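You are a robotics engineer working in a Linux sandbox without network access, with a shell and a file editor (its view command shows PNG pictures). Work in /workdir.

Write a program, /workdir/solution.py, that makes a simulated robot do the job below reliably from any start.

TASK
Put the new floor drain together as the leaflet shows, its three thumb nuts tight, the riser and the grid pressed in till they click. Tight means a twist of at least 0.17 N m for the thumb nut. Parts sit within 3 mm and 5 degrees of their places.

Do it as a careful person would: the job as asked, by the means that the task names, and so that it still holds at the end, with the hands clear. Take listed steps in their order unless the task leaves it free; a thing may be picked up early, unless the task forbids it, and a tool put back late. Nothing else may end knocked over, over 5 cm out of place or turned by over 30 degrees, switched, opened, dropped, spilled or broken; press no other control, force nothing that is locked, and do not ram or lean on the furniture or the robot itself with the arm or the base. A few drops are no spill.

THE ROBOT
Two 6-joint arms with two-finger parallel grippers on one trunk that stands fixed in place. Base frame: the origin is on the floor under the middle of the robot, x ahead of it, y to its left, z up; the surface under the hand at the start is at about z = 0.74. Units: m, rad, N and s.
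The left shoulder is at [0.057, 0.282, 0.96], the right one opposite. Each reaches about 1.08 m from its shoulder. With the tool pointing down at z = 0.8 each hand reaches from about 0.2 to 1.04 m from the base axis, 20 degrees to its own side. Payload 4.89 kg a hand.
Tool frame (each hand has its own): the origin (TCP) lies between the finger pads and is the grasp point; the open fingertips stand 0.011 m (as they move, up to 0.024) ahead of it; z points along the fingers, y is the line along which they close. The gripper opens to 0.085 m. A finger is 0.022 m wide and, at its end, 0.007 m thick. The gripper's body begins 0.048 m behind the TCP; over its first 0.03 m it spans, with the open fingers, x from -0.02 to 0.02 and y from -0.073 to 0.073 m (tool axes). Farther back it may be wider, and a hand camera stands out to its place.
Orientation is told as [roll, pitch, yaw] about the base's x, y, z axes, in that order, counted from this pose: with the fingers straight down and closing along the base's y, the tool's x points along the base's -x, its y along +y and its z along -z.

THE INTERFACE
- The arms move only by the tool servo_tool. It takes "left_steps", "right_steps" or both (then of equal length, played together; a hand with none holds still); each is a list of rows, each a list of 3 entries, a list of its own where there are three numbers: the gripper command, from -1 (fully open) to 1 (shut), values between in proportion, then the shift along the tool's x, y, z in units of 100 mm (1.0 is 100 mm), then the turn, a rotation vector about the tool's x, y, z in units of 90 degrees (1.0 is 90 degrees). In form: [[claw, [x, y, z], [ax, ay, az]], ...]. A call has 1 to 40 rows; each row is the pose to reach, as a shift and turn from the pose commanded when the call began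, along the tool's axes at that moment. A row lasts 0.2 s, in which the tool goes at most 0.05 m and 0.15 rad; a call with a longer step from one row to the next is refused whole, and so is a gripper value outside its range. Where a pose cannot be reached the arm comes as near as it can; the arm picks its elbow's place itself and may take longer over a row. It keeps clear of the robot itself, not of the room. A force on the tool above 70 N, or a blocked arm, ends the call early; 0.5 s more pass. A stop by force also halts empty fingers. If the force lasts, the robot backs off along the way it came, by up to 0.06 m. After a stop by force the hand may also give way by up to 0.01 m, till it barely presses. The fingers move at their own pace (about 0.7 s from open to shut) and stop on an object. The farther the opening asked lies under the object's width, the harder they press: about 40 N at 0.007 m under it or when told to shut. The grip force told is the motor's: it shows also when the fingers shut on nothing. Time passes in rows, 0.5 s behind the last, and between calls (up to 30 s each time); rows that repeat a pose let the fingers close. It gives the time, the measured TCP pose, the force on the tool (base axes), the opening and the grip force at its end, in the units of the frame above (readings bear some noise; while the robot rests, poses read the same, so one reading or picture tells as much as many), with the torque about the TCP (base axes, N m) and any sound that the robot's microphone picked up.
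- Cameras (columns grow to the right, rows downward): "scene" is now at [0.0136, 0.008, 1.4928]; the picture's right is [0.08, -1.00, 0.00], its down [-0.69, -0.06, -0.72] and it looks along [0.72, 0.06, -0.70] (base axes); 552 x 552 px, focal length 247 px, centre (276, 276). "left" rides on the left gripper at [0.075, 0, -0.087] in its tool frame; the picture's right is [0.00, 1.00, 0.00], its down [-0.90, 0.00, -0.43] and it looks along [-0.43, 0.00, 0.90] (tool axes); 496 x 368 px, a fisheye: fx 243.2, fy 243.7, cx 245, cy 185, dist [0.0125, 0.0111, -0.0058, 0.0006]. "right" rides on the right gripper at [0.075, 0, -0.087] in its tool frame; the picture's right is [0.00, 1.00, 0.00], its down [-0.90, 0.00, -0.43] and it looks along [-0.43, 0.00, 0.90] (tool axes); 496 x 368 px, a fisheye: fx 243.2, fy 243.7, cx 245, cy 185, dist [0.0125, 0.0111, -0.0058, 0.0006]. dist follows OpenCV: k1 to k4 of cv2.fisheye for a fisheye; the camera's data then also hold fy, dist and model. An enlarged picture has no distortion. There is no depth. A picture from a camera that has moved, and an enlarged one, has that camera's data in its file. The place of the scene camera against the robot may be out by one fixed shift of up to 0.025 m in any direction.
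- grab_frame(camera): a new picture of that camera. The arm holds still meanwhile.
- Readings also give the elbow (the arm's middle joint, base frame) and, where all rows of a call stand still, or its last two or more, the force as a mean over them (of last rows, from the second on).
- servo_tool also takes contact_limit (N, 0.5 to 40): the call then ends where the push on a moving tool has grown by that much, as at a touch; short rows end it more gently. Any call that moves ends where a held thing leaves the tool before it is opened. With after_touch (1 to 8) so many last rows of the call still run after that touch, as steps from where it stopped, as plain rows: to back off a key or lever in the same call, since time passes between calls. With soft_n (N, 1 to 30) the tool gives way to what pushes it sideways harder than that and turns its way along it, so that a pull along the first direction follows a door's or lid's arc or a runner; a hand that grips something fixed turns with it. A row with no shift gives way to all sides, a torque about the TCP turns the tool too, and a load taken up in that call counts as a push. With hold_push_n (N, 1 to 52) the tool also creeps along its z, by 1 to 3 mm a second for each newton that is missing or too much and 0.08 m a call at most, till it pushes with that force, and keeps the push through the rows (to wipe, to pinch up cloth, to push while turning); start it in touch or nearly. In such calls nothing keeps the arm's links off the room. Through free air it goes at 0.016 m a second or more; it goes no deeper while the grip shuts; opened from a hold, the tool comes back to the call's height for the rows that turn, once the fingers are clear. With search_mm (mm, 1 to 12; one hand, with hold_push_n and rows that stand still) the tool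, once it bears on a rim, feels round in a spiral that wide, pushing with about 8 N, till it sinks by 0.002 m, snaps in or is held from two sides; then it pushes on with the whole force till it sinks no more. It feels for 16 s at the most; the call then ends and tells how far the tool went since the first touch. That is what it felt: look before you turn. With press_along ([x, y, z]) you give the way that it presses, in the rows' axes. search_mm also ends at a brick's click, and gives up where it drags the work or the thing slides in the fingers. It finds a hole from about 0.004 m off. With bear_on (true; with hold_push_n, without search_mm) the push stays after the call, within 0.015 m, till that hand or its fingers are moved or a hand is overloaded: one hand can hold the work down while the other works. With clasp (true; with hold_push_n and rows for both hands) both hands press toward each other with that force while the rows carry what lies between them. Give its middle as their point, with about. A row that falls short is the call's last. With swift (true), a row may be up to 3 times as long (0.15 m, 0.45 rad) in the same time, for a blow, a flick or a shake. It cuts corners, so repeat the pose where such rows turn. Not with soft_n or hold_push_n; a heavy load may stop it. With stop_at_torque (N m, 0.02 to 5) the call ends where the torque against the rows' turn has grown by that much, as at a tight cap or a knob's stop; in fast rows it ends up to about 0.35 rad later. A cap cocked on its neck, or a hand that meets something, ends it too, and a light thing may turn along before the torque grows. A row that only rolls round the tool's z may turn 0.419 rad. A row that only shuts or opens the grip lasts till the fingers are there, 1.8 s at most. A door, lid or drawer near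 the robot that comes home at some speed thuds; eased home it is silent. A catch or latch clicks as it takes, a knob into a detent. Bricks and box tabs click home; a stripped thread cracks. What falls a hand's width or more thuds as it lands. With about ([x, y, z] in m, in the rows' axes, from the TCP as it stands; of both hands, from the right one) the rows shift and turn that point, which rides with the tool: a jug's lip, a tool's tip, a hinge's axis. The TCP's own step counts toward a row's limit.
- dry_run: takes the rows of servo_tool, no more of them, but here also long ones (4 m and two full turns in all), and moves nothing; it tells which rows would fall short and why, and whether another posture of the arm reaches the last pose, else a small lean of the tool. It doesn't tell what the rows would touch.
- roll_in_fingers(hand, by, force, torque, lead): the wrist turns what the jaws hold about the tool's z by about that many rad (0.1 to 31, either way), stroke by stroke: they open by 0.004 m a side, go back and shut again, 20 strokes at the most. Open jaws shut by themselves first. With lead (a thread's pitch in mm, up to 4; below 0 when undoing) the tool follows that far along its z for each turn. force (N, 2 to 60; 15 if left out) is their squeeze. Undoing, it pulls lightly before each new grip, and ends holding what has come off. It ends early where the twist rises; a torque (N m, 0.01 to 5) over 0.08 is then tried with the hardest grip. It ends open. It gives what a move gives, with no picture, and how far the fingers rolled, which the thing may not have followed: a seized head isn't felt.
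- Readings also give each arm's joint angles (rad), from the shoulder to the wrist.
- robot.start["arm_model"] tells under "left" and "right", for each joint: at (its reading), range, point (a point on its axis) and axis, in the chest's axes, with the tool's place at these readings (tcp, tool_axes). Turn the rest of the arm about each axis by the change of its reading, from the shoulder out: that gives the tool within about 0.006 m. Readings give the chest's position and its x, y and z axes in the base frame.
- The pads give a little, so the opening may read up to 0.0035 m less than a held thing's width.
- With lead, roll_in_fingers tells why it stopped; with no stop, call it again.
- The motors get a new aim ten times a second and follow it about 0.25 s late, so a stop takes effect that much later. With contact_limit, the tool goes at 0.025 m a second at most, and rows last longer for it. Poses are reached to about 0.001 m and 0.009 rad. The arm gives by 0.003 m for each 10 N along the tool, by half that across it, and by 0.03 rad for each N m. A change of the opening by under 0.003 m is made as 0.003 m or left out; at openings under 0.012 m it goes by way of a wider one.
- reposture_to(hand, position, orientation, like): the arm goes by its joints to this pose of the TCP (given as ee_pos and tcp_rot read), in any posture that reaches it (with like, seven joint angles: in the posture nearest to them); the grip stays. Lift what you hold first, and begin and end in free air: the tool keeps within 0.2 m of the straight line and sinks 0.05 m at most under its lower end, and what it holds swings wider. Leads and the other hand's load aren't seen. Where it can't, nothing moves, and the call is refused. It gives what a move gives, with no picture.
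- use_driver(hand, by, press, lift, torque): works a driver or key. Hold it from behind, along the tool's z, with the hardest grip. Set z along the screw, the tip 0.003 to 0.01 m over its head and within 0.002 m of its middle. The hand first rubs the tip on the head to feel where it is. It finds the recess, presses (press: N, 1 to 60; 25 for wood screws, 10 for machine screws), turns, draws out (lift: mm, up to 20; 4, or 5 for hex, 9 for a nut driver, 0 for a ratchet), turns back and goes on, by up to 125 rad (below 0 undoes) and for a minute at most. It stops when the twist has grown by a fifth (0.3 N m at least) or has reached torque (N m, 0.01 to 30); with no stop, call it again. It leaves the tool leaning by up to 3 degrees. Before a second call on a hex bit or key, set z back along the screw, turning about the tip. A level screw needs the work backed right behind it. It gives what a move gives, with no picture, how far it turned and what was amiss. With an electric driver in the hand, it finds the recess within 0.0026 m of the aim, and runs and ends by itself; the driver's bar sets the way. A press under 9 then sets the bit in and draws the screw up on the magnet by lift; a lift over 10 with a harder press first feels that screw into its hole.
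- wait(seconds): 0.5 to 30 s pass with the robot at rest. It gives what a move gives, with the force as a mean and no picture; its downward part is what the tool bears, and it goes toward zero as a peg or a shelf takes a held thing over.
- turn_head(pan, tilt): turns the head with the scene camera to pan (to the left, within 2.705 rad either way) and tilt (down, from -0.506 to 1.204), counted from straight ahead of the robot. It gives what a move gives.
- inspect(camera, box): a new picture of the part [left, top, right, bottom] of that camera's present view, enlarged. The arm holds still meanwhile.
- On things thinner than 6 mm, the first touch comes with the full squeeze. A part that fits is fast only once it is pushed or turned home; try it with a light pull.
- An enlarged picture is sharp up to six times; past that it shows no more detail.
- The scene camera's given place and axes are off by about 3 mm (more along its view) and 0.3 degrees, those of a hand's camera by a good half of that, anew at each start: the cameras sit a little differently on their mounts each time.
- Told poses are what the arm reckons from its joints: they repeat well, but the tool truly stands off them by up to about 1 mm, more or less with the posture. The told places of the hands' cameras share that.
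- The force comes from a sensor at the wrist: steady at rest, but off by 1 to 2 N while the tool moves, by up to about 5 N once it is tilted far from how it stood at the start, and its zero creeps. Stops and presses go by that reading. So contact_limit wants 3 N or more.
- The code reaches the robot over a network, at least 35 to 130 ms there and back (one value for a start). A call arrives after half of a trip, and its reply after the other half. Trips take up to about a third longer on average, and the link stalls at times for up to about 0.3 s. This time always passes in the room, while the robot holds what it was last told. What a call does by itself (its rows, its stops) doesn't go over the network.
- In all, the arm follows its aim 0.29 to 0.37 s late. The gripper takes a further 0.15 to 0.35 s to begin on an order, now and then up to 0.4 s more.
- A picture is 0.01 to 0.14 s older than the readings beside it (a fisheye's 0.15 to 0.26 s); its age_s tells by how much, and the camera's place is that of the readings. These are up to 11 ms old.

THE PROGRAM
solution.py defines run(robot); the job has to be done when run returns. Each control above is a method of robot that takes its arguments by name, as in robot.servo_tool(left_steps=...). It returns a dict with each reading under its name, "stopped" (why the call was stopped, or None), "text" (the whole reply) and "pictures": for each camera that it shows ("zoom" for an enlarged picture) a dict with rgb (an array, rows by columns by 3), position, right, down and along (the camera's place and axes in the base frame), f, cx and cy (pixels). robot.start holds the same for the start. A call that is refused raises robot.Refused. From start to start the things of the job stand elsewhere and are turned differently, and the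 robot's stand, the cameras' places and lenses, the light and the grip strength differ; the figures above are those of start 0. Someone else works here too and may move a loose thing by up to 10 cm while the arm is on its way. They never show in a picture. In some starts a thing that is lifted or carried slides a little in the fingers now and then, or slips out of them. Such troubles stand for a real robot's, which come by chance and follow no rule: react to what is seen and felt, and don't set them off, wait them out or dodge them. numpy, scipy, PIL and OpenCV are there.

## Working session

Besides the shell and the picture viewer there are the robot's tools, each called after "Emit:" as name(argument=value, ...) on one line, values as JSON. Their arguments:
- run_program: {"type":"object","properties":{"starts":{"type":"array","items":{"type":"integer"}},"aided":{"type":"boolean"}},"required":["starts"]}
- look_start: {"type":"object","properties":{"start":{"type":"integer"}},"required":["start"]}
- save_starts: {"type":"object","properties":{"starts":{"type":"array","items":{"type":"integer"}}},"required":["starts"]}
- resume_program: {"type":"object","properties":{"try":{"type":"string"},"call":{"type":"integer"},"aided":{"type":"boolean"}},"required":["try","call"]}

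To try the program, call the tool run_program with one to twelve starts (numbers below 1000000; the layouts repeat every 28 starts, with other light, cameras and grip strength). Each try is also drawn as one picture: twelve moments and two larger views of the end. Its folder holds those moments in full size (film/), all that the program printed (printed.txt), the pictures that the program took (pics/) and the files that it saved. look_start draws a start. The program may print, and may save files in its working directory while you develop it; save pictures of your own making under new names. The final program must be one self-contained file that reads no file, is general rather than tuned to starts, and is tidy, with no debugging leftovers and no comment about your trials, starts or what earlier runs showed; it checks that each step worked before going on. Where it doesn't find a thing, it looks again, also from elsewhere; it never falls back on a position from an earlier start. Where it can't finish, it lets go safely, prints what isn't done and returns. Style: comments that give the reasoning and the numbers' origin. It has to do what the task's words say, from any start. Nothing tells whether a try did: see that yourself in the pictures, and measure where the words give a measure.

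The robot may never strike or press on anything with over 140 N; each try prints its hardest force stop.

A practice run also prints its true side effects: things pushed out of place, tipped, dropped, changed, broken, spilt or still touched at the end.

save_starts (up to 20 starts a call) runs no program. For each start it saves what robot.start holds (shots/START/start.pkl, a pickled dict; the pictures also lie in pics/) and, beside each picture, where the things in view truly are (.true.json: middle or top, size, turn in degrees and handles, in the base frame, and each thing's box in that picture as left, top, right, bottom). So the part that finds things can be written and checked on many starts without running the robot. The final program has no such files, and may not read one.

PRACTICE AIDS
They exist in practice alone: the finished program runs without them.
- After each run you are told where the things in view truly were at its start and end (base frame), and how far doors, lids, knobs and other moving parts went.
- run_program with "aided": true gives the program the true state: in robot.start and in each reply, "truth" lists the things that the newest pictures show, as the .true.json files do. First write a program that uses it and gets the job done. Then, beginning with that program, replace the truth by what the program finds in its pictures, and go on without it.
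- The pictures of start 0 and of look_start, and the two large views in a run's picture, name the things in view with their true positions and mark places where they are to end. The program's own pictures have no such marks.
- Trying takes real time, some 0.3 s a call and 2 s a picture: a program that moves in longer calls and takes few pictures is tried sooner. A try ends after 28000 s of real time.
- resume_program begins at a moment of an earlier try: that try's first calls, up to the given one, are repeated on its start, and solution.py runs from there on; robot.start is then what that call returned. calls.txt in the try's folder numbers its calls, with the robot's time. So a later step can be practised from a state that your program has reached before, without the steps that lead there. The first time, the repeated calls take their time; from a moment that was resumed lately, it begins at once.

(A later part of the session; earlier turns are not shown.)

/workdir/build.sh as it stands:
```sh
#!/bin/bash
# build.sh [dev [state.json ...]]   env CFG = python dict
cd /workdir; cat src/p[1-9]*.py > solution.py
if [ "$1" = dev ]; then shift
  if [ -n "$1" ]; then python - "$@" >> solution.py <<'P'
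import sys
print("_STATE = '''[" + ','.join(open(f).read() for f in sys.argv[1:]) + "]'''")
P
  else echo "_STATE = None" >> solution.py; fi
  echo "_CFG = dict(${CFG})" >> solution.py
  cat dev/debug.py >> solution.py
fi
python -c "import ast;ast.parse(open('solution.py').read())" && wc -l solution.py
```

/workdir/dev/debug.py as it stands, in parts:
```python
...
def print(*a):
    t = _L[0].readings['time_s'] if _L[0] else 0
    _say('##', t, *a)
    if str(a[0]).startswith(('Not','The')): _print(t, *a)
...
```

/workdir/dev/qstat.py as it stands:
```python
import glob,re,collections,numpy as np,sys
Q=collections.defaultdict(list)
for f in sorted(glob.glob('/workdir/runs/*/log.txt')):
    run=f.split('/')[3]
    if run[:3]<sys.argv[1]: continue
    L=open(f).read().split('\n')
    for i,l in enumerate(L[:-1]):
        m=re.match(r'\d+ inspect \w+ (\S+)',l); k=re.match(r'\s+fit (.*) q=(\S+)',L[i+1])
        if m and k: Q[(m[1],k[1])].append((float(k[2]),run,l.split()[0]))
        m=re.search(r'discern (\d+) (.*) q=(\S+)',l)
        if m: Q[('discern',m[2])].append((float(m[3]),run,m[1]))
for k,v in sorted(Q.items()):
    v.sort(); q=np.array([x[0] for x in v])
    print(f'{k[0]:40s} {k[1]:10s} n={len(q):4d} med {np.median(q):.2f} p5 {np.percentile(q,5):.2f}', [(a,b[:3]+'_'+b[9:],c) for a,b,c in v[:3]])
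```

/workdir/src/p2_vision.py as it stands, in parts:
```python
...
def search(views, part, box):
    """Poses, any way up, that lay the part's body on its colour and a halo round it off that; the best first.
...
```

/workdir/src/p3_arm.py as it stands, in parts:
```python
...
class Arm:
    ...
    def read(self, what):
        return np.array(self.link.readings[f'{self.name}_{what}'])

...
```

```bash
cd /workdir; grep -h "Looking afresh\|tight" runs/038_*/log.txt | grep "##" | grep -v ">>" | cut -c1-100 | head -60; python dev/qstat.py 038 | grep -i "line_up"; sed -i 's/0\[23\]\*/038*/' dev/vant.py; python dev/vant.py 2>&1 | grep -v Warn
```

```text
## 271.5 Looking afresh: the fingers missed the thumb nut.
## 304.5 Looking afresh: the thumb nut is not where it was last seen.
## 494.9 A thumb nut is tight, at 0.27 N m.
## 566.4 A thumb nut is tight, at 0.29 N m.
## 635.3 A thumb nut is tight, at 0.30 N m.
## 413.4 A thumb nut is tight, at 0.34 N m.
## 487.8 A thumb nut is tight, at 0.28 N m.
## 557.9 A thumb nut is tight, at 0.27 N m.
## 176.2 Looking afresh: the seal slipped out of the fingers.
## 503.2 A thumb nut is tight, at 0.27 N m.
## 575.8 A thumb nut is tight, at 0.26 N m.
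## 644.7 A thumb nut is tight, at 0.29 N m.
## 431.5 A thumb nut is tight, at 0.28 N m.
## 507.0 A thumb nut is tight, at 0.27 N m.
## 574.2 A thumb nut is tight, at 0.28 N m.
## 405.0 A thumb nut is tight, at 0.27 N m.
## 477.8 A thumb nut is tight, at 0.28 N m.
## 552.6 A thumb nut is tight, at 0.26 N m.
## 249.2 Looking afresh: the thumb nut slipped out of the fingers.
## 516.3 A thumb nut is tight, at 0.27 N m.
## 589.2 A thumb nut is tight, at 0.27 N m.
## 659.5 A thumb nut is tight, at 0.26 N m.
## 413.7 A thumb nut is tight, at 0.28 N m.
## 487.5 A thumb nut is tight, at 0.28 N m.
## 555.2 A thumb nut is tight, at 0.30 N m.
## 426.4 A thumb nut is tight, at 0.30 N m.
## 498.8 A thumb nut is tight, at 0.38 N m.
## 567.2 A thumb nut is tight, at 0.27 N m.
sight<sight_drain<line_up                clamp ring n=  49 med 0.80 p5 0.63 [(0.59, '038_42', '390'), (0.63, '038_44', '324'), (0.63, '038_44', '351')]
sight<sight_drain<line_up                pot        n=  29 med 0.92 p5 0.83 [(0.24, '038_45', '99'), (0.82, '038_17', '94'), (0.85, '038_43', '103')]
sight_load<check_hold<line_up            clamp ring n=  12 med 0.81 p5 0.75 [(0.74, '038_43', '102'), (0.75, '038_45', '91'), (0.78, '038_42', '146')]
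sight_load<check_hold<line_up            grid       n=   8 med 0.85 p5 0.77 [(0.76, '038_45', '391'), (0.8, '038_17', '376'), (0.83, '038_43', '353')]
sight_load<check_hold<line_up            riser      n=   9 med 0.83 p5 0.79 [(0.78, '038_44', '288'), (0.8, '038_47', '304'), (0.81, '038_45', '331')]
sight_load<check_hold<line_up            seal       n=   8 med 0.80 p5 0.78 [(0.77, '038_18', '67'), (0.79, '038_17', '67'), (0.79, '038_42', '120')]
sight_load<check_hold<line_up            sieve      n=   8 med 0.84 p5 0.81 [(0.8, '038_42', '389'), (0.83, '038_43', '326'), (0.83, '038_46', '313')]
sight_load<check_hold<line_up            thumb nut  n=  25 med 0.72 p5 0.65 [(0.49, '038_46', '144'), (0.64, '038_47', '124'), (0.68, '038_47', '150')]
sight_load<check_hold<line_up            trap cup   n=   8 med 0.91 p5 0.86 [(0.86, '038_47', '39'), (0.87, '038_43', '41'), (0.89, '038_18', '41')]
cup 0 20 2 q min 0.89 med 0.92 err med 1.0 max 1.3 dist 0.19
cup 20 30 6 q min 0.87 med 0.93 err med 1.4 max 1.9 dist 0.24
seal 0 20 1 q min 0.94 med 0.94 err med 1.3 max 1.3 dist 0.22
seal 20 30 7 q min 0.90 med 0.95 err med 1.0 max 1.7 dist 0.23
ring 0 20 8 q min 0.82 med 0.87 err med 0.9 max 1.7 dist 0.22
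ring 20 30 3 q min 0.24 med 0.92 err med 0.8 max 15.2 dist 0.23
ring 37 44 1 q min 0.88 med 0.88 err med 1.3 max 1.3 dist 0.20
nut 0 20 3 q min 0.78 med 0.92 err med 1.1 max 1.1 dist 0.22
nut 20 30 15 q min 0.75 med 0.89 err med 0.8 max 1.6 dist 0.20
nut 30 37 6 q min 0.71 med 0.77 err med 0.7 max 2.1 dist 0.18
riser 0 20 1 q min 0.84 med 0.84 err med 1.0 max 1.0 dist 0.27
riser 20 30 6 q min 0.76 med 0.92 err med 1.1 max 1.6 dist 0.26
riser 30 37 2 q min 0.86 med 0.89 err med 0.7 max 0.9 dist 0.28
sieve 20 30 2 q min 0.68 med 0.68 err med 0.9 max 1.4 dist 0.22
sieve 30 37 6 q min 0.59 med 0.67 err med 0.9 max 1.6 dist 0.23
grid 30 37 8 q min 0.63 med 0.69 err med 1.1 max 2.2 dist 0.23
```

```bash
cd /workdir; ./lg 038_start45 88 112 | cut -c1-200; echo; ./lg 038_start43 90 110 | cut -c1-200
```

```text
51 l travel<hover<locate p=[0.7657,0.0864,0.9095] r=[0,0,-0.27] F=[0.1,0.6,0.5] Mz=0.01 w=0.0851 g=0.0 
## 116.8 discern 52 trap cup q=0.86 mid=[0.7853,0.081,0.7667] tilt=0.0 err [ 0.3 -1. 0.7] tilt 0 yaw -157.0 cpu=3.6
53 l travel<hover<over_drain p=[0.765,0.087,0.9101] r=[0,0,-0.27] F=[0.2,0.4,0.1] Mz=0.0 w=0.0851 g=0.0 
 fit pot q=0.95 p=[0.7846,0.0811,0.74] moved(tool)=[-0.1 -0.4 -0.3] tilt=0.0 err [-0.4 -0.9 0.5] tilt 0 yaw -90.0
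 pins yaw=0.4 turned=0.2 k=1.89
## 121.8 >> 54 fit_part seal
## 121.8 >> 54 pick seal
 plan right 0 slant 0.00 lean 0.00 twist -0.65
55 l travel<park<engage p=[0.5487,0.4193,0.9984] r=[-0.01,0,0] F=[-0.3,0.5,0.3] Mz=0.0 w=0.0851 g=0.0 
56 r travel<pick<bring p=[0.903,-0.1751,0.8674] r=[0,0,-0.52] F=[0.4,-0.2,-0.2] Mz=0.0 w=0.0851 g=0.1 
 fit seal q=0.99 p=[0.9308,-0.1268,0.7531] moved(tool)=[ 0.1 1. -1.1] tilt=0.0 err [-0.2 -0.8 1.6] tilt 0 yaw -116.0
58 r grasp<pick<bring p=[0.9035,-0.1746,0.8083] r=[0,0,-0.53] F=[0.3,0.4,-0.7] Mz=0.01 w=0.0256 g=0.1 
59 r grasp<pick<bring p=[0.9035,-0.1744,0.7775] r=[0,0,-0.52] F=[0.2,0.5,0] Mz=0.01 w=0.0256 g=0.0 {'cl': 5} 
60 r set_fingers<grasp<pick p=[0.9035,-0.1744,0.7776] r=[0,-0.01,-0.52] F=[0.4,0.5,0] Mz=0.02 w=0.0099 g=37.2 
61 r carry<_dropcarry<line_up p=[0.9037,-0.1742,0.7893] r=[0,-0.01,-0.52] F=[-0.1,0.7,-0.6] Mz=0.0 w=0.0099 g=36.7 
62 r carry<_dropcarry<line_up p=[0.8726,-0.1213,0.7881] r=[0,0,-0.41] F=[0.4,0.4,-0.8] Mz=0.01 w=0.0099 g=36.9 
63 r carry<_dropcarry<line_up p=[0.8734,-0.1211,0.9198] r=[0,0,-0.41] F=[0.2,0.2,-0.5] Mz=0.0 w=0.0099 g=36.7 
64 r carry<_dropcarry<line_up p=[0.8051,-0.0026,0.9197] r=[0,0,-0.17] F=[0.4,0.6,-0.3] Mz=0.01 w=0.0099 g=36.6 
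 fit seal q=0.81 p=[0.8138,0.0508,0.8942] moved(tool)=[ 0.3 -0.5 0.9] tilt=0.4 err [-1.2 -0.1 0.7] tilt 0 yaw -96.0
 fit pot q=0.95 p=[0.7836,0.0816,0.7399] moved(tool)=[1. 0.3 0.1] tilt=0.0 err [-1.4 -0.4 0.4] tilt 0 yaw -90.0

54 r travel<hover<locate p=[0.6548,-0.0918,0.9096] r=[0,0,0.31] F=[0.4,-0.6,0.2] Mz=0.0 w=0.0851 g=0.0 
## 112.6 discern 55 trap cup q=0.68 mid=[0.6765,-0.0868,0.7663] tilt=0.0 err [ 0.5 -0.8 0.3] tilt 0 yaw -112.0 cpu=12.9
56 r travel<hover<over_drain p=[0.655,-0.0919,0.9106] r=[0,0,0.3] F=[-0.1,-0.7,0.6] Mz=0.0 w=0.0851 g=0.0 
 fit pot q=0.99 p=[0.6758,-0.087,0.7401] moved(tool)=[-1.5 -1.5 -0.1] tilt=0.0 err [ 1. -1. 0.6] tilt 0 yaw -1.0
 pins yaw=88.9 turned=0.2 k=1.74
## 126.8 >> 57 fit_part seal
## 126.8 >> 57 pick seal
 plan right 0 slant 0.00 lean 0.00 twist 0.02
58 r travel<pick<bring p=[0.7603,-0.3034,0.8684] r=[0,0,0] F=[-0.3,-0.2,0.2] Mz=-0.02 w=0.0851 g=0.0 
 fit seal q=1.00 p=[0.7555,-0.247,0.7521] moved(tool)=[ 4.3 1.5 -0.1] tilt=0.0 err [ 0.5 -1. 0.6] tilt 0 yaw -87.0
60 r grasp<pick<bring p=[0.7553,-0.3018,0.8068] r=[0,0,0] F=[-0.1,-0.2,0.3] Mz=-0.01 w=0.0253 g=0.1 
61 r grasp<pick<bring p=[0.7555,-0.3017,0.7771] r=[0,0,0] F=[-0.3,-0.8,0.7] Mz=0.0 w=0.0253 g=0.0 {'cl': 5} 
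62 r set_fingers<grasp<pick p=[0.7555,-0.3018,0.7771] r=[0,0,0] F=[-0.2,-0.3,0.8] Mz=0.0 w=0.0101 g=39.1 
63 r carry<_dropcarry<line_up p=[0.7554,-0.3017,0.7893] r=[0,0,0] F=[-0.4,-0.2,-0.4] Mz=-0.03 w=0.0101 g=39.4 
64 r carry<_dropcarry<line_up p=[0.7531,-0.2755,0.7885] r=[0,0,0.11] F=[-0.6,0.2,0.3] Mz=0.0 w=0.0101 g=38.3 
65 r carry<_dropcarry<line_up p=[0.7531,-0.2743,0.9201] r=[0,0,0.11] F=[-0.2,0.4,0.1] Mz=-0.01 w=0.0101 g=38.9 
66 r carry<_dropcarry<line_up p=[0.7397,-0.1287,0.9195] r=[0,0,0.68] F=[-0.1,-0.4,-0.1] Mz=0.02 w=0.0101 g=38.4 
```

```bash
cd /workdir; cat lg; for s in 45 43 42; do echo == $s; sed -n '/fit_part clamp ring/,/start_nut/p' runs/038_start$s/log.txt | grep -v "inspect\|carry<\|travel<pick\|grasp<" | cut -c1-190 | head -36; done
```

```text
#!/bin/bash
# lg run from to
sed -n "$2,$3p" /workdir/runs/$1*/log.txt | grep -v "inspect\|File \|~~~\|grab_fr" | sed -e 's/stopped in row \([0-9]*\) ([a-z ]*): //; s/the force on the tool changed[^H]*/touch /; s/-0\.0\([],]\)/0\1/g; s/\([[ ]\)0\.0\([],]\)/\10\2/g; s/, /,/g; s/contact_limit/cl/; s/ t=[0-9.]*//; s/<work.*run_code//; s/  */ /g' | cut -c1-${W:-200}
== 45
## 170.6 >> 81 fit_part clamp ring
## 170.6 >> 81 pick clamp ring
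   plan left 0 slant 0.00 lean 0.00 twist 0.02
   fit clamp ring q=0.86 p=[0.7816, 0.4055, 0.7519] moved(tool)=[2.3 4.1 0.1] tilt=0.0 err [ 0.6 -1.5 -0.1] tilt 0 yaw -57.0
   pins yaw=33.0 turned=33.0 k=2.16
   fit clamp ring q=0.75 p=[0.8146, 0.0509, 0.895] moved(tool)=[-0.2 -0.5 -0.1] tilt=0.3 err [-0.5 -1.1 -0. ] tilt 0 yaw -90.0
   pins yaw=0.4 turned=-0.0 k=1.48
   fit pot q=0.88 p=[0.7848, 0.0812, 0.74] moved(tool)=[-0.1  0.1 -0.2] tilt=0.0 err [-0.2 -0.8  0.5] tilt 0 yaw -90.0
   pins yaw=0.3 turned=-0.0 k=2.13
93 t=190.5 l travel<lower<bring p=[0.8034, 0.1387, 0.8702] r=[0.0, 0.0, -0.31] F=[-0.3, 0.9, 0.3] Mz=0.02 w=0.0312 g=37.1   
94 t=192.1 l lower<bring<fit_part p=[0.8033, 0.1397, 0.8452] r=[0.0, 0.01, -0.31] F=[-0.1, 0.5, 0.0] Mz=0.03 w=0.0312 g=36.8   
95 t=193.4 l lower<bring<fit_part p=[0.8033, 0.1387, 0.8373] r=[0.01, 0.01, -0.3] F=[0.1, 0.6, -2.6] Mz=0.01 w=0.0312 g=36.4 {'contact_limit': 4} STOP stopped in row 1 (left hand): the force
   fit clamp ring q=0.82 p=[0.7837, -0.0697, 0.8961] moved(tool)=[ 0.1 -0.2 -0.5] tilt=1.3 err [-0.2 -0.6  0.1] tilt 2 yaw -90.0
   pins yaw=0.5 turned=0.4 k=1.25
   fit pot q=0.24 p=[0.7881, 0.08, 0.74] moved(tool)=[-3.6 -0.1 -0.1] tilt=0.0 err [15.1  1.8  0.5] tilt 0 yaw -91.0
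100 grab_frame left sight<sight_drain<line_up
   fit pot q=0.94 p=[0.7723, 0.0779, 0.7399] moved(tool)=[0.1 0.1 0.1] tilt=0.0 err [-0.7 -0.3  0.4] tilt 0 yaw -91.0
   pins yaw=-121.4 turned=-121.6 k=1.88
102 t=200.2 l travel<lower<bring p=[0.7927, 0.1358, 0.8701] r=[0.0, -0.02, -0.34] F=[-0.4, 0.3, -0.4] Mz=0.0 w=0.0312 g=36.8   
103 t=201.8 l lower<bring<fit_part p=[0.7928, 0.1353, 0.8456] r=[0.0, -0.01, -0.34] F=[-0.2, 0.5, 0.0] Mz=0.02 w=0.0312 g=36.1   
104 t=203.5 l lower<bring<fit_part p=[0.7925, 0.1353, 0.8287] r=[0.02, -0.01, -0.34] F=[-0.2, 0.6, -0.9] Mz=0.01 w=0.0312 g=36.5 {'contact_limit': 4} STOP stopped in row 1 (left hand): the f
105 t=204.9 l set_fingers<release<fit_part p=[0.7925, 0.1354, 0.829] r=[0.02, -0.01, -0.34] F=[0.0, 0.5, 0.7] Mz=0.01 w=0.0392 g=0.2   
106 t=205.9 l travel<hover<locate p=[0.7926, 0.1353, 0.8694] r=[0.02, -0.01, -0.34] F=[-0.4, 0.4, 1.4] Mz=0.02 w=0.0392 g=0.1   
107 t=209.5 l travel<hover<locate p=[0.7688, 0.0581, 0.9102] r=[0.0, 0.0, 1.42] F=[0.0, 0.4, 0.6] Mz=0.03 w=0.0848 g=0.1   
109 t=214.8 l travel<hover<locate p=[0.7788, 0.0902, 0.9098] r=[-0.0, 0.0, -1.44] F=[-0.3, 0.1, 0.7] Mz=0.03 w=0.0848 g=0.1   
110 t=216.6 l travel<hover<locate p=[0.7798, 0.0962, 0.9098] r=[0.0, 0.0, -1.98] F=[-0.4, -0.1, 1.4] Mz=0.01 w=0.0848 g=0.0   
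112 t=220.3 l travel<hover<locate p=[0.7531, 0.0833, 0.9105] r=[0.0, -0.0, -0.28] F=[0.4, 0.2, 0.5] Mz=0.01 w=0.0848 g=0.1   
## 220.3 discern 113 clamp ring q=0.88 mid=[0.7728, 0.0784, 0.8047] tilt=0.0 err [-0.2 -0.6 -0.3] tilt 0 yaw -92.0 cpu=3.4
   pins yaw=-1.8 turned=-1.8 k=1.27
## 220.3 >> 113 find_outlet
114 t=227.6 l travel<hover<over_drain p=[0.7823, 0.0957, 0.91] r=[0.0, -0.0, -2.08] F=[-0.4, 0.3, 1.1] Mz=0.02 w=0.0848 g=0.0   
   fit clamp ring q=0.75 p=[0.773, 0.078, 0.8009] moved(tool)=[ 0.5  0.6 -0. ] tilt=0.0 err [ 0.  -1.  -0.1] tilt 0 yaw -92.0
   pins yaw=-121.3 turned=0.1 k=1.81
116 t=231.6 l travel<hover<over_drain p=[0.7541, 0.0838, 0.9096] r=[0.0, 0.0, -0.28] F=[0.2, 0.5, 1.0] Mz=0.03 w=0.0848 g=0.0   
   fit clamp ring q=0.86 p=[0.7729, 0.0782, 0.8007] moved(tool)=[0.2 0.1 0.3] tilt=0.0 err [-0.1 -0.8 -0.3] tilt 0 yaw -92.0
   pins yaw=-121.3 turned=-0.0 k=2.09
== 43
## 167.5 >> 82 fit_part clamp ring
## 167.5 >> 82 pick clamp ring
   plan left 0 slant 0.00 lean 0.00 twist 0.17
83 t=172.0 r travel<park<engage p=[0.5502, -0.4203, 0.9989] r=[0.0, -0.01, 0.0] F=[0.0, 0.2, 0.6] Mz=-0.02 w=0.0851 g=0.0   
   fit clamp ring q=0.89 p=[0.7509, 0.2899, 0.7523] moved(tool)=[-1.5 -1.7 -0.3] tilt=0.0 err [-0.1 -1.1  0.3] tilt 0 yaw -88.0
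   pins yaw=1.6 turned=1.6 k=2.62
   fit clamp ring q=0.79 p=[0.6735, -0.2385, 0.894] moved(tool)=[ 1.  -1.2  0. ] tilt=0.9 err [-0.5 -1.4 -0. ] tilt 0 yaw -122.0
   pins yaw=-31.2 turned=-0.2 k=1.72
   fit pot q=0.95 p=[0.675, -0.0861, 0.7401] moved(tool)=[1.2 0.6 0. ] tilt=0.0 err [-0.8 -0.1  0.6] tilt 0 yaw -1.0
   pins yaw=89.4 turned=0.2 k=1.80
97 t=190.0 l travel<lower<bring p=[0.6935, -0.0271, 0.8713] r=[0.01, 0.01, -0.3] F=[0.0, 0.2, -0.3] Mz=0.0 w=0.0308 g=38.4   
98 t=191.5 l lower<bring<fit_part p=[0.6945, -0.0285, 0.8464] r=[0.01, 0.02, -0.29] F=[-0.4, 0.0, -0.1] Mz=0.01 w=0.0308 g=38.9   
99 t=193.2 l lower<bring<fit_part p=[0.6939, -0.0281, 0.8317] r=[0.0, 0.01, -0.29] F=[0.0, -0.1, -1.4] Mz=0.0 w=0.0308 g=39.1 {'contact_limit': 4} STOP stopped in row 1 (left hand): the forc
   fit clamp ring q=0.74 p=[0.7044, -0.1468, 0.8443] moved(tool)=[-0.3  0.4  0. ] tilt=0.3 err [-0.6 -0.8 -0.7] tilt 1 yaw -121.0
   pins yaw=-30.7 turned=0.2 k=1.73
   fit pot q=0.85 p=[0.6759, -0.0854, 0.7399] moved(tool)=[-0.6  1.   0.2] tilt=0.0 err [-0.1 -0.4  0.4] tilt 0 yaw 0.0
   pins yaw=90.2 turned=0.8 k=2.21
104 t=197.5 l travel<lower<bring p=[0.6943, -0.0268, 0.872] r=[0.0, 0.02, -0.28] F=[0.0, -0.4, -0.6] Mz=-0.01 w=0.0308 g=38.7   
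105 t=199.0 l lower<bring<fit_part p=[0.6946, -0.0268, 0.8469] r=[0.01, 0.01, -0.29] F=[0.4, -0.1, -0.3] Mz=0.01 w=0.0308 g=38.6   
106 t=200.7 l lower<bring<fit_part p=[0.6947, -0.0277, 0.8301] r=[0.01, 0.02, -0.28] F=[0.1, -0.2, -2.8] Mz=0.0 w=0.0308 g=38.6 {'contact_limit': 4} STOP stopped in row 1 (left hand): the fo
107 t=202.0 l set_fingers<release<fit_part p=[0.6947, -0.0278, 0.831] r=[0.01, 0.02, -0.28] F=[0.1, 0.0, 0.2] Mz=0.02 w=0.0395 g=0.0   
108 t=202.9 l travel<park<engage p=[0.6942, -0.0277, 0.8686] r=[0.01, 0.02, -0.28] F=[-0.1, -0.1, 0.0] Mz=-0.01 w=0.0395 g=0.1   
109 t=205.9 l travel<park<engage p=[0.5505, 0.4205, 0.9988] r=[-0.0, -0.0, -0.0] F=[0.5, -0.6, 0.1] Mz=0.0 w=0.0851 g=0.1   
110 t=209.1 r travel<hover<locate p=[0.6722, -0.0658, 0.9096] r=[0.0, -0.0, -1.4] F=[0.2, -0.1, 0.3] Mz=0.0 w=0.0851 g=0.0   
112 t=214.3 r travel<hover<locate p=[0.683, -0.098, 0.9105] r=[0.0, 0.0, 1.46] F=[-0.1, 0.1, 0.5] Mz=-0.01 w=0.0851 g=0.0   
113 t=216.0 r travel<hover<locate p=[0.6847, -0.1031, 0.9094] r=[0.0, 0.0, 2.0] F=[-0.1, 0.1, 0.3] Mz=0.0 w=0.0851 g=0.1   
115 t=219.6 r travel<hover<locate p=[0.6562, -0.0917, 0.9106] r=[0.0, -0.0, 0.31] F=[0.1, -0.3, 0.3] Mz=0.0 w=0.0851 g=0.1   
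## 219.6 discern 116 clamp ring q=0.84 mid=[0.6774, -0.0857, 0.8063] tilt=0.0 err [ 0.4 -0.7 -0.7] tilt 1 yaw -121.0 cpu=3.0
   pins yaw=-30.3 turned=-30.3 k=1.20
## 219.6 >> 116 start_nut
== 42
## 251.4 >> 135 fit_part clamp ring
## 251.4 >> 135 pick clamp ring
   plan left 0 slant 0.00 lean 0.00 twist 0.01
136 t=255.7 r travel<park<engage p=[0.5501, -0.42, 1.0001] r=[0.0, 0.0, 0.0] F=[0.0, 0.4, -0.2] Mz=-0.04 w=0.0853 g=0.1   
   fit clamp ring q=0.88 p=[0.8444, 0.2248, 0.7523] moved(tool)=[-1.1  3.9 -0.3] tilt=0.0 err [1.4 0.8 0.3] tilt 0 yaw -109.0
   pins yaw=-18.9 turned=-18.9 k=2.59
   fit clamp ring q=0.78 p=[0.8494, -0.0397, 0.8451] moved(tool)=[-0.5 -0.8  0.2] tilt=0.9 err [1.4 0.4 0.1] tilt 1 yaw -111.0
   pins yaw=-20.9 turned=0.6 k=1.72
   fit pot q=0.88 p=[0.791, -0.0981, 0.7398] moved(tool)=[-0.2  0.7  0.1] tilt=0.0 err [ 1.3 -0.3  0.3] tilt 0 yaw 9.0
   pins yaw=98.9 turned=0.2 k=1.51
148 t=271.5 l travel<lower<bring p=[0.7937, -0.0364, 0.8708] r=[0.01, -0.01, -0.05] F=[0.1, 0.0, -0.8] Mz=0.0 w=0.0302 g=43.3   
149 t=273.0 l lower<bring<fit_part p=[0.7936, -0.0379, 0.8465] r=[0.01, 0.0, -0.04] F=[0.2, 0.0, -0.6] Mz=0.01 w=0.0302 g=43.2   
150 t=274.3 l lower<bring<fit_part p=[0.794, -0.0383, 0.8413] r=[0.0, -0.0, -0.04] F=[0.0, -0.1, 1.2] Mz=-0.02 w=0.0302 g=42.6 {'contact_limit': 4} STOP stopped in row 1 (left hand): the for
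   fit clamp ring q=0.79 p=[0.8036, -0.1238, 0.8941] moved(tool)=[ 0.8 -0.3  0.6] tilt=1.0 err [0.5 0.2 0.1] tilt 1 yaw -107.0
   pins yaw=-16.8 turned=4.2 k=1.86
   fit pot q=0.86 p=[0.7908, -0.0978, 0.7402] moved(tool)=[ 0.2  0.3 -0.3] tilt=0.0 err [1.1 0.  0.7] tilt 0 yaw 9.0
   pins yaw=98.9 turned=-0.0 k=1.34
155 t=278.6 l travel<lower<bring p=[0.7991, -0.0367, 0.8713] r=[0.0, 0.0, -0.12] F=[0.1, 0.1, -0.6] Mz=0.01 w=0.0302 g=42.7   
156 t=280.1 l lower<bring<fit_part p=[0.799, -0.037, 0.8472] r=[-0.0, 0.01, -0.13] F=[0.5, -0.3, -0.9] Mz=0.0 w=0.0302 g=42.7   
157 t=281.9 l lower<bring<fit_part p=[0.799, -0.0371, 0.829] r=[0.0, 0.01, -0.12] F=[0.6, -0.7, -1.7] Mz=-0.01 w=0.031 g=42.5 {'contact_limit': 4} STOP stopped in row 1 (left hand): the forc
158 t=283.5 l set_fingers<release<fit_part p=[0.7989, -0.0372, 0.8303] r=[0.0, 0.01, -0.12] F=[0.5, -0.2, -0.6] Mz=-0.01 w=0.0396 g=0.0   
159 t=284.4 l travel<park<engage p=[0.7989, -0.0372, 0.8679] r=[0.0, 0.01, -0.12] F=[0.2, -0.5, 0.0] Mz=-0.01 w=0.0396 g=0.2   
160 t=287.6 l travel<park<engage p=[0.5497, 0.42, 0.9985] r=[-0.0, -0.0, -0.0] F=[0.2, -0.2, -0.2] Mz=-0.02 w=0.0853 g=0.0   
161 t=290.8 r travel<hover<locate p=[0.7881, -0.0783, 0.9095] r=[-0.0, 0.0, -1.45] F=[0.4, 0.1, 0.0] Mz=-0.01 w=0.0853 g=0.2   
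163 t=296.0 r travel<hover<locate p=[0.7964, -0.11, 0.9104] r=[0.0, 0.0, 1.4] F=[-0.1, 0.1, 0.0] Mz=-0.02 w=0.0853 g=0.1   
164 t=297.7 r travel<hover<locate p=[0.798, -0.1164, 0.9103] r=[-0.0, 0.0, 1.94] F=[0.2, 0.2, 0.4] Mz=-0.02 w=0.0853 g=0.1   
166 t=301.4 r travel<hover<locate p=[0.7716, -0.1029, 0.91] r=[-0.0, -0.0, 0.25] F=[0.4, 0.1, 0.6] Mz=-0.03 w=0.0853 g=0.0   
## 301.4 discern 167 clamp ring q=0.82 mid=[0.791, -0.098, 0.8064] tilt=0.0 err [ 1.  -1.  -0.6] tilt 1 yaw -111.0 cpu=2.0
   pins yaw=-21.1 turned=-21.1 k=1.39
## 301.4 >> 167 start_nut
```

```bash
cd /workdir; cat > dev/ringstat.py <<'EOF'
import glob,re,numpy as np,sys
for f in sorted(glob.glob('/workdir/runs/*/log.txt')):
    run=f.split('/')[3]
    if run[:3]<sys.argv[1]: continue
    L=open(f).read().split('\n'); held=None; pot=None; out=[]
    for i,l in enumerate(L):
        m=re.search(r'>> \d+ pick (.*)',l)
        if m: held=m[1].split()[-1]
        m=re.match(r'\s+fit pot q=(\S+) p=(\[.*?\])',l)
        if m and float(m[1])>.5: pot=np.array(eval(m[2]))
        if held=='ring' and re.match(r'\d+ t=\S+ . lower<',l) and 'contact_limit' in l:
            z0=eval(re.search(r'p=(\[.*?\])',L[i-1])[1])[2]-0.020; F0=eval(re.search(r'F=(\[.*?\])',L[i-1])[1])[2]
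            z=eval(re.search(r'p=(\[.*?\])',l)[1])[2]; F=eval(re.search(r'F=(\[.*?\])',l)[1])[2]
            ok='release' in L[i+1]; mv=None; tilt=''
            for k in L[i+1:i+30]:
                m=re.match(r'\s+fit clamp ring .*err .* tilt (\d+)',k)
                if m and not tilt: tilt=m[1]
                m=re.match(r'\s+fit pot q=(\S+) p=(\[.*?\])',k) or re.search(r'discern \d+ clamp ring q=(\S+) mid=(\[.*?\])',k)
                if m and float(m[1])>.5: mv=np.linalg.norm((np.array(eval(m[2]))-pot)[:2])*1e3; break
            out.append(f"{(z-z0)*1e3:.0f}mm/{F-F0:.1f}N/{'ok' if ok else 'NO t'+tilt}/{mv and round(mv)}")
    if out: print(run[:3],run[9:],' '.join(out))
EOF
python dev/ringstat.py 026
```

```text
026 28 1mm/2.1N/NO t/1
026 29 -1mm/1.9N/NO t/0
026 30 -0mm/1.8N/NO t/0
026 31 -0mm/1.6N/NO t/0
026 32 -1mm/0.5N/NO t/1
026 33 12mm/1.8N/NO t0/0 13mm/2.0N/NO t0/0 2mm/-1.2N/NO t/1
026 34 -1mm/1.4N/NO t/1
026 35 3mm/-0.2N/NO t/1
026 36 17mm/0.1N/NO t1/1 0mm/0.6N/NO t/0
026 37 4mm/0.7N/NO t6/1 -0mm/1.1N/NO t/0
026 39 3mm/-2.8N/NO t/1
026 40 0mm/1.0N/NO t/1
029 56 4mm/-0.8N/NO t/0 1mm/1.9N/NO t/1
029 57 1mm/-0.7N/NO t/1
029 58 12mm/-0.4N/NO t1/1 12mm/1.1N/NO t0/0 -1mm/1.4N/NO t/1
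029 59 -0mm/1.1N/NO t/1
029 60 0mm/0.8N/NO t/2
029 61 -0mm/1.8N/NO t/1
029 62 2mm/-1.2N/NO t/1
029 64 0mm/0.3N/NO t/1
029 66 12mm/-0.4N/NO t2/1 0mm/1.3N/NO t/1
029 69 12mm/-0.6N/NO t2/0 2mm/-0.7N/NO t/1
033 84 1mm/1.8N/NO t/1
033 85 2mm/-0.1N/NO t/0
033 86 -1mm/1.4N/NO t/0
033 87 0mm/-1.4N/NO t/1
033 88 14mm/1.6N/NO t0/2 4mm/-0.5N/NO t/1
033 89 0mm/1.7N/NO t/0
033 90 -1mm/0.0N/NO t/1
033 91 1mm/-1.1N/NO t/1
033 92 -0mm/1.1N/NO t/2
033 94 11mm/1.4N/NO t0/0 -0mm/1.3N/NO t/0
033 95 -0mm/-0.1N/NO t/0
033 97 10mm/-0.1N/NO t5/1 -0mm/-0.1N/NO t/1
034 113 2mm/-0.6N/ok/0
034 115 0mm/1.9N/ok/1
034 117 -0mm/1.7N/ok/1
034 119 0mm/1.1N/ok/0
034 120 4mm/0.7N/NO t6/1 -1mm/1.4N/ok/1
034 121 -1mm/1.2N/ok/1
034 123 -0mm/0.6N/ok/1
034 124 0mm/1.8N/ok/0
038 17 -0mm/1.4N/ok/1
038 18 0mm/2.4N/ok/0
038 42 15mm/1.8N/NO t1/0 2mm/-0.8N/ok/0
038 43 5mm/-1.3N/NO t1/1 3mm/-2.5N/ok/2
038 44 4mm/-0.6N/ok/1
038 45 12mm/-2.6N/NO t2/13 3mm/-0.9N/ok/1
038 46 1mm/1.2N/ok/0
038 47 11mm/-0.6N/NO t0/1 2mm/-1.3N/ok/0
```

```bash
cd /workdir; grep -h "'stop_at_torque': 0.06" runs/03[348]*/log.txt | wc -l;  grep "'stop_at_torque': 0.06.*STOP" runs/03[348]*/log.txt | sed -e 's/runs.//; s/.log.txt//; s/ p=.* r=/ r=/' | cut -c1-260; grep -h "'stop_at_torque': 0.06" runs/03[348]*/log.txt | grep -v STOP | sed -e 's/.*Mz=\(\S*\).*/\1/' | sort | uniq -c
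```

```text
154
033_start88:185 t=330.7 r roll<start_nut<work r=[-0.0, 0.0, -2.18] F=[0.6, 1.1, -0.4] Mz=0.01 w=0.0232 g=16.2 {'stop_at_torque': 0.06} STOP stopped in row 15 (right hand): the torque grew by the amount asked; the commanded pose is now the measured one 
033_start90:230 t=410.7 l roll<catch_thread<lower r=[0.0, 0.0, 1.56] F=[0.8, -0.1, 0.1] Mz=0.11 w=0.0235 g=24.7 {'stop_at_torque': 0.06} STOP stopped in row 5 (left hand): the torque grew by the amount asked; the commanded pose is now the measured one 
033_start92:204 t=368.7 r roll<start_nut<work r=[0.0, -0.01, 1.66] F=[0.8, -0.8, 0.0] Mz=0.0 w=0.024 g=17.6 {'stop_at_torque': 0.06} STOP stopped in row 6 (right hand): the torque grew by the amount asked; the commanded pose is now the measured one 
033_start95:151 t=281.5 r roll<start_nut<work r=[0.01, 0.0, 0.27] F=[-0.1, 0.1, 0.4] Mz=0.01 w=0.023 g=21.5 {'stop_at_torque': 0.06} STOP stopped in row 10 (right hand): the torque grew by the amount asked; the commanded pose is now the measured one 
034_start113:191 t=337.5 r roll<start_nut<work r=[-0.0, 0.0, 1.67] F=[-0.3, -0.1, -0.2] Mz=-0.03 w=0.0239 g=13.9 {'stop_at_torque': 0.06} STOP stopped in row 6 (right hand): the torque grew by the amount asked; the commanded pose is now the measured one 
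034_start117:417 t=810.0 r roll<start_nut<work r=[0.0, 0.0, 0.02] F=[0.4, -0.9, -0.8] Mz=-0.03 w=0.023 g=17.8 {'stop_at_torque': 0.06} STOP stopped in row 11 (right hand): the torque grew by the amount asked; the commanded pose is now the measured one 
034_start119:158 t=273.7 l roll<catch_thread<lower r=[0.0, 0.0, 1.88] F=[0.0, -0.4, 0.3] Mz=0.02 w=0.0236 g=26.6 {'stop_at_torque': 0.06} STOP stopped in row 4 (left hand): the torque grew by the amount asked; the commanded pose is now the measured one 
034_start123:338 t=629.4 l roll<start_nut<work r=[0.0, 0.0, 2.17] F=[0.7, 0.1, 0.4] Mz=-0.02 w=0.0237 g=22.3 {'stop_at_torque': 0.06} STOP stopped in row 4 (left hand): the torque grew by the amount asked; the commanded pose is now the measured one 
038_start44:183 t=341.7 r roll<start_nut<work r=[-0.0, -0.01, 1.36] F=[0.1, 0.2, 0.2] Mz=0.0 w=0.0232 g=12.6 {'stop_at_torque': 0.06} STOP stopped in row 7 (right hand): the torque grew by the amount asked; the commanded pose is now the measured one 
      4 -0.01
     14 0.0
     28 0.01
     35 0.02
     35 0.03
     18 0.04
      6 0.05
      4 0.06
      1 0.08
```

```bash
cd /workdir; awk '$2>200 && $2<480' runs/036_start17/calls.txt | awk '{printf "%s:%s:%s ", $1,$2,substr($4,1,1)} END {print ""}'; ls runs/036_start17/ runs/036_start17/film
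```

```text
105:201.6:s 106:201.7:i 107:209.9:s 108:210.0:i 109:212.1:s 110:214.1:s 111:215.4:s 112:215.6:i 113:216.9:s 114:218.8:s 115:220.1:s 116:221.7:s 117:221.8:i 118:222.0:i 119:223.5:s 120:225.1:s 121:226.4:s 122:230.1:s 123:231.7:s 124:232.8:s 125:237.2:s 126:243.1:s 127:244.4:s 128:245.4:s 129:250.6:s 130:250.7:i 131:250.9:g 132:251.3:i 133:251.7:i 134:255.3:s 135:255.4:i 136:259.2:s 137:259.3:i 138:263.1:s 139:263.2:i 140:267.1:s 141:267.2:i 142:269.1:s 143:270.9:s 144:272.9:s 145:275.1:s 146:277.0:s 147:279.1:s 148:280.2:s 149:282.2:s 150:282.4:i 151:287.4:s 152:287.6:i 153:289.7:s 154:291.6:s 155:293.4:s 156:293.5:i 157:294.7:s 158:295.9:s 159:297.1:s 160:298.6:s 161:298.7:i 162:298.9:i 163:300.0:s 164:301.6:s 165:302.9:s 166:306.7:s 167:308.3:s 168:309.2:s 169:313.4:s 170:318.2:s 171:319.5:s 172:320.5:s 173:325.5:s 174:325.6:i 175:325.8:i 176:331.4:s 177:331.4:i 178:333.5:s 179:335.5:s 180:336.9:s 181:337.0:i 182:338.8:s 183:340.5:s 184:341.7:s 185:343.3:s 186:343.4:i 187:343.6:i 188:345.1:s 189:346.7:s 190:348.1:s 191:352.3:s 192:353.9:s 193:354.8:s 194:359.0:s 195:365.1:s 196:366.7:s 197:367.6:s 198:372.6:s 199:372.7:i 200:372.9:i 201:376.0:s 202:379.7:s 203:379.8:i 204:382.1:s 205:383.1:s 206:384.4:s 207:386.2:s 208:389.6:s 209:389.8:i 210:392.1:s 211:394.5:s 212:398.6:s 213:402.8:s 214:407.6:s 215:411.9:s 216:416.1:s 217:420.2:s 218:424.6:s 219:428.8:s 220:431.3:s 221:432.5:s 222:433.8:s 223:435.0:s 224:436.4:s 225:437.5:s 226:441.6:s 227:442.6:s 228:443.5:s 229:446.9:s 230:450.8:s 231:450.9:i 232:455.0:s 233:456.0:s 234:457.4:s 235:459.1:s 236:462.0:s 237:462.1:i 238:464.5:s 239:466.9:s 240:471.0:s 241:475.2:s 
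runs/036_start17/:
calls.txt
film
film.png
pics
printed.txt
solution.py

runs/036_start17/film:
00_0s.png
01_40s.png
02_86s.png
03_111s.png
04_141s.png
05_185s.png
06_267s.png
07_335s.png
08_416s.png
09_522s.png
10_740s.png
11_846s.png
```

```bash
cd /workdir; cat > solution.py <<'EOF'
import numpy as np
def run(robot):
    r = robot.start
    h = 'left' if r['left_finger_force'] > 5 else 'right'
    def pot():
        t = robot.grab_frame(camera='scene').get('truth') or []
        return [(x['name'], x['centre'], x['yaw'], x.get('tilt')) for x in t if 'pot' in x['name'] or ('nut' in x['name'] and x['centre'][2] > 0.8)]
    print(h, r[h + '_ee_pos'], r[h + '_tcp_rot'], r[h + '_wrist_force'], r[h + '_wrist_torque'], pot())
EOF
```

```text
(no output)
```

Emit:
resume_program(try="036_start17", call=122, aided=true)

```text
start 17: the program ran to its end; ended at 230 s after 1 calls; force stops 0; side effects: drain nut2 is still touched; picture: runs/039_start17/film.png
truly, at the start (base frame, m): drain pot middle [0.796, 0.082, 0.777], turned -90.0 degrees; trap cup middle [0.741, 0.236, 0.762], turned -98.0 degrees; flange seal middle [0.931, -0.126, 0.754], turned -116.0 degrees; clamp ring middle [0.781, 0.407, 0.756], turned -57.0 degrees; hair sieve middle [1.028, 0.273, 0.754], turned -155.0 degrees; thumb nut middle [0.879, 0.199, 0.748], turned -170.0 degrees; thumb nut middle [0.813, -0.043, 0.748], turned 89.0 degrees; thumb nut middle [0.722, -0.057, 0.748], turned -114.0 degrees; drain riser middle [0.732, -0.407, 0.782], turned -51.0 degrees; drain grid middle [0.952, -0.315, 0.748], turned -42.0 degrees; ring rest middle [0.781, 0.407, 0.746], turned -57.0 degrees; seal rest middle [0.931, -0.126, 0.746], turned -116.0 degrees
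truly, at the end (base frame, m): drain pot middle [0.848, 0.077, 0.777], turned -143.0 degrees; trap cup middle [0.841, 0.085, 0.766], turned -151.0 degrees; flange seal middle [0.842, 0.086, 0.798], turned -150.0 degrees; clamp ring middle [0.841, 0.086, 0.805], turned -142.0 degrees; hair sieve middle [1.028, 0.273, 0.754], turned -155.0 degrees; thumb nut middle [0.879, 0.199, 0.748], turned -170.0 degrees; thumb nut middle [0.816, 0.027, 0.822], turned 154.0 degrees; thumb nut middle [0.722, -0.057, 0.748], turned -114.0 degrees; drain riser middle [0.732, -0.407, 0.782], turned -51.0 degrees; drain grid middle [0.952, -0.315, 0.748], turned -42.0 degrees; seal rest middle [0.932, -0.125, 0.746], turned -116.0 degrees; drain leaflet middle [1.176, -0.046, 0.873], turned -84.0 degrees; ring rest middle [0.781, 0.407, 0.746], turned -57.0 degrees
left [0.8158, 0.0272, 0.842] [0.0, 0.003, -3.068] [0.6, -0.5, 0.6] [0.12, 0.13, 0.01] [('drain pot', [0.848, 0.077, 0.777], -143.0, 0), ('thumb nut', [0.816, 0.027, 0.822], 154.0, 0)]
```

Emit:
resume_program(try="036_start17", call=126, aided=true)

```text
start 17: the program ran to its end; ended at 243 s after 1 calls; force stops 0; side effects: drain nut2 is still touched; picture: runs/040_start17/film.png
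truly, at the start (base frame, m): drain pot middle [0.796, 0.082, 0.777], turned -90.0 degrees; trap cup middle [0.741, 0.236, 0.762], turned -98.0 degrees; flange seal middle [0.931, -0.126, 0.754], turned -116.0 degrees; clamp ring middle [0.781, 0.407, 0.756], turned -57.0 degrees; hair sieve middle [1.028, 0.273, 0.754], turned -155.0 degrees; thumb nut middle [0.879, 0.199, 0.748], turned -170.0 degrees; thumb nut middle [0.813, -0.043, 0.748], turned 89.0 degrees; thumb nut middle [0.722, -0.057, 0.748], turned -114.0 degrees; drain riser middle [0.732, -0.407, 0.782], turned -51.0 degrees; drain grid middle [0.952, -0.315, 0.748], turned -42.0 degrees; ring rest middle [0.781, 0.407, 0.746], turned -57.0 degrees; seal rest middle [0.931, -0.126, 0.746], turned -116.0 degrees
truly, at the end (base frame, m): drain pot middle [0.859, 0.067, 0.777], turned -158.0 degrees; trap cup middle [0.855, 0.077, 0.766], turned -166.0 degrees; clamp ring middle [0.855, 0.077, 0.805], turned -157.0 degrees; hair sieve middle [1.028, 0.273, 0.754], turned -155.0 degrees; thumb nut middle [0.879, 0.199, 0.748], turned -170.0 degrees; thumb nut middle [0.816, 0.027, 0.821], turned -161.0 degrees; thumb nut middle [0.722, -0.057, 0.748], turned -114.0 degrees; drain riser middle [0.732, -0.407, 0.782], turned -51.0 degrees; drain grid middle [0.952, -0.315, 0.748], turned -42.0 degrees; seal rest middle [0.932, -0.125, 0.746], turned -116.0 degrees; drain leaflet middle [1.176, -0.046, 0.873], turned -84.0 degrees; ring rest middle [0.781, 0.407, 0.746], turned -57.0 degrees
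left [0.8153, 0.0273, 0.8423] [0.0, 0.001, -3.077] [1.5, -0.1, 0.5] [0.01, 0.05, -0.03] [('drain pot', [0.859, 0.067, 0.777], -158.0, 0), ('thumb nut', [0.816, 0.027, 0.821], -161.0, 0)]
```

```bash
cd /workdir; CFG="" ./build.sh dev
```

```text
1979 solution.py
```

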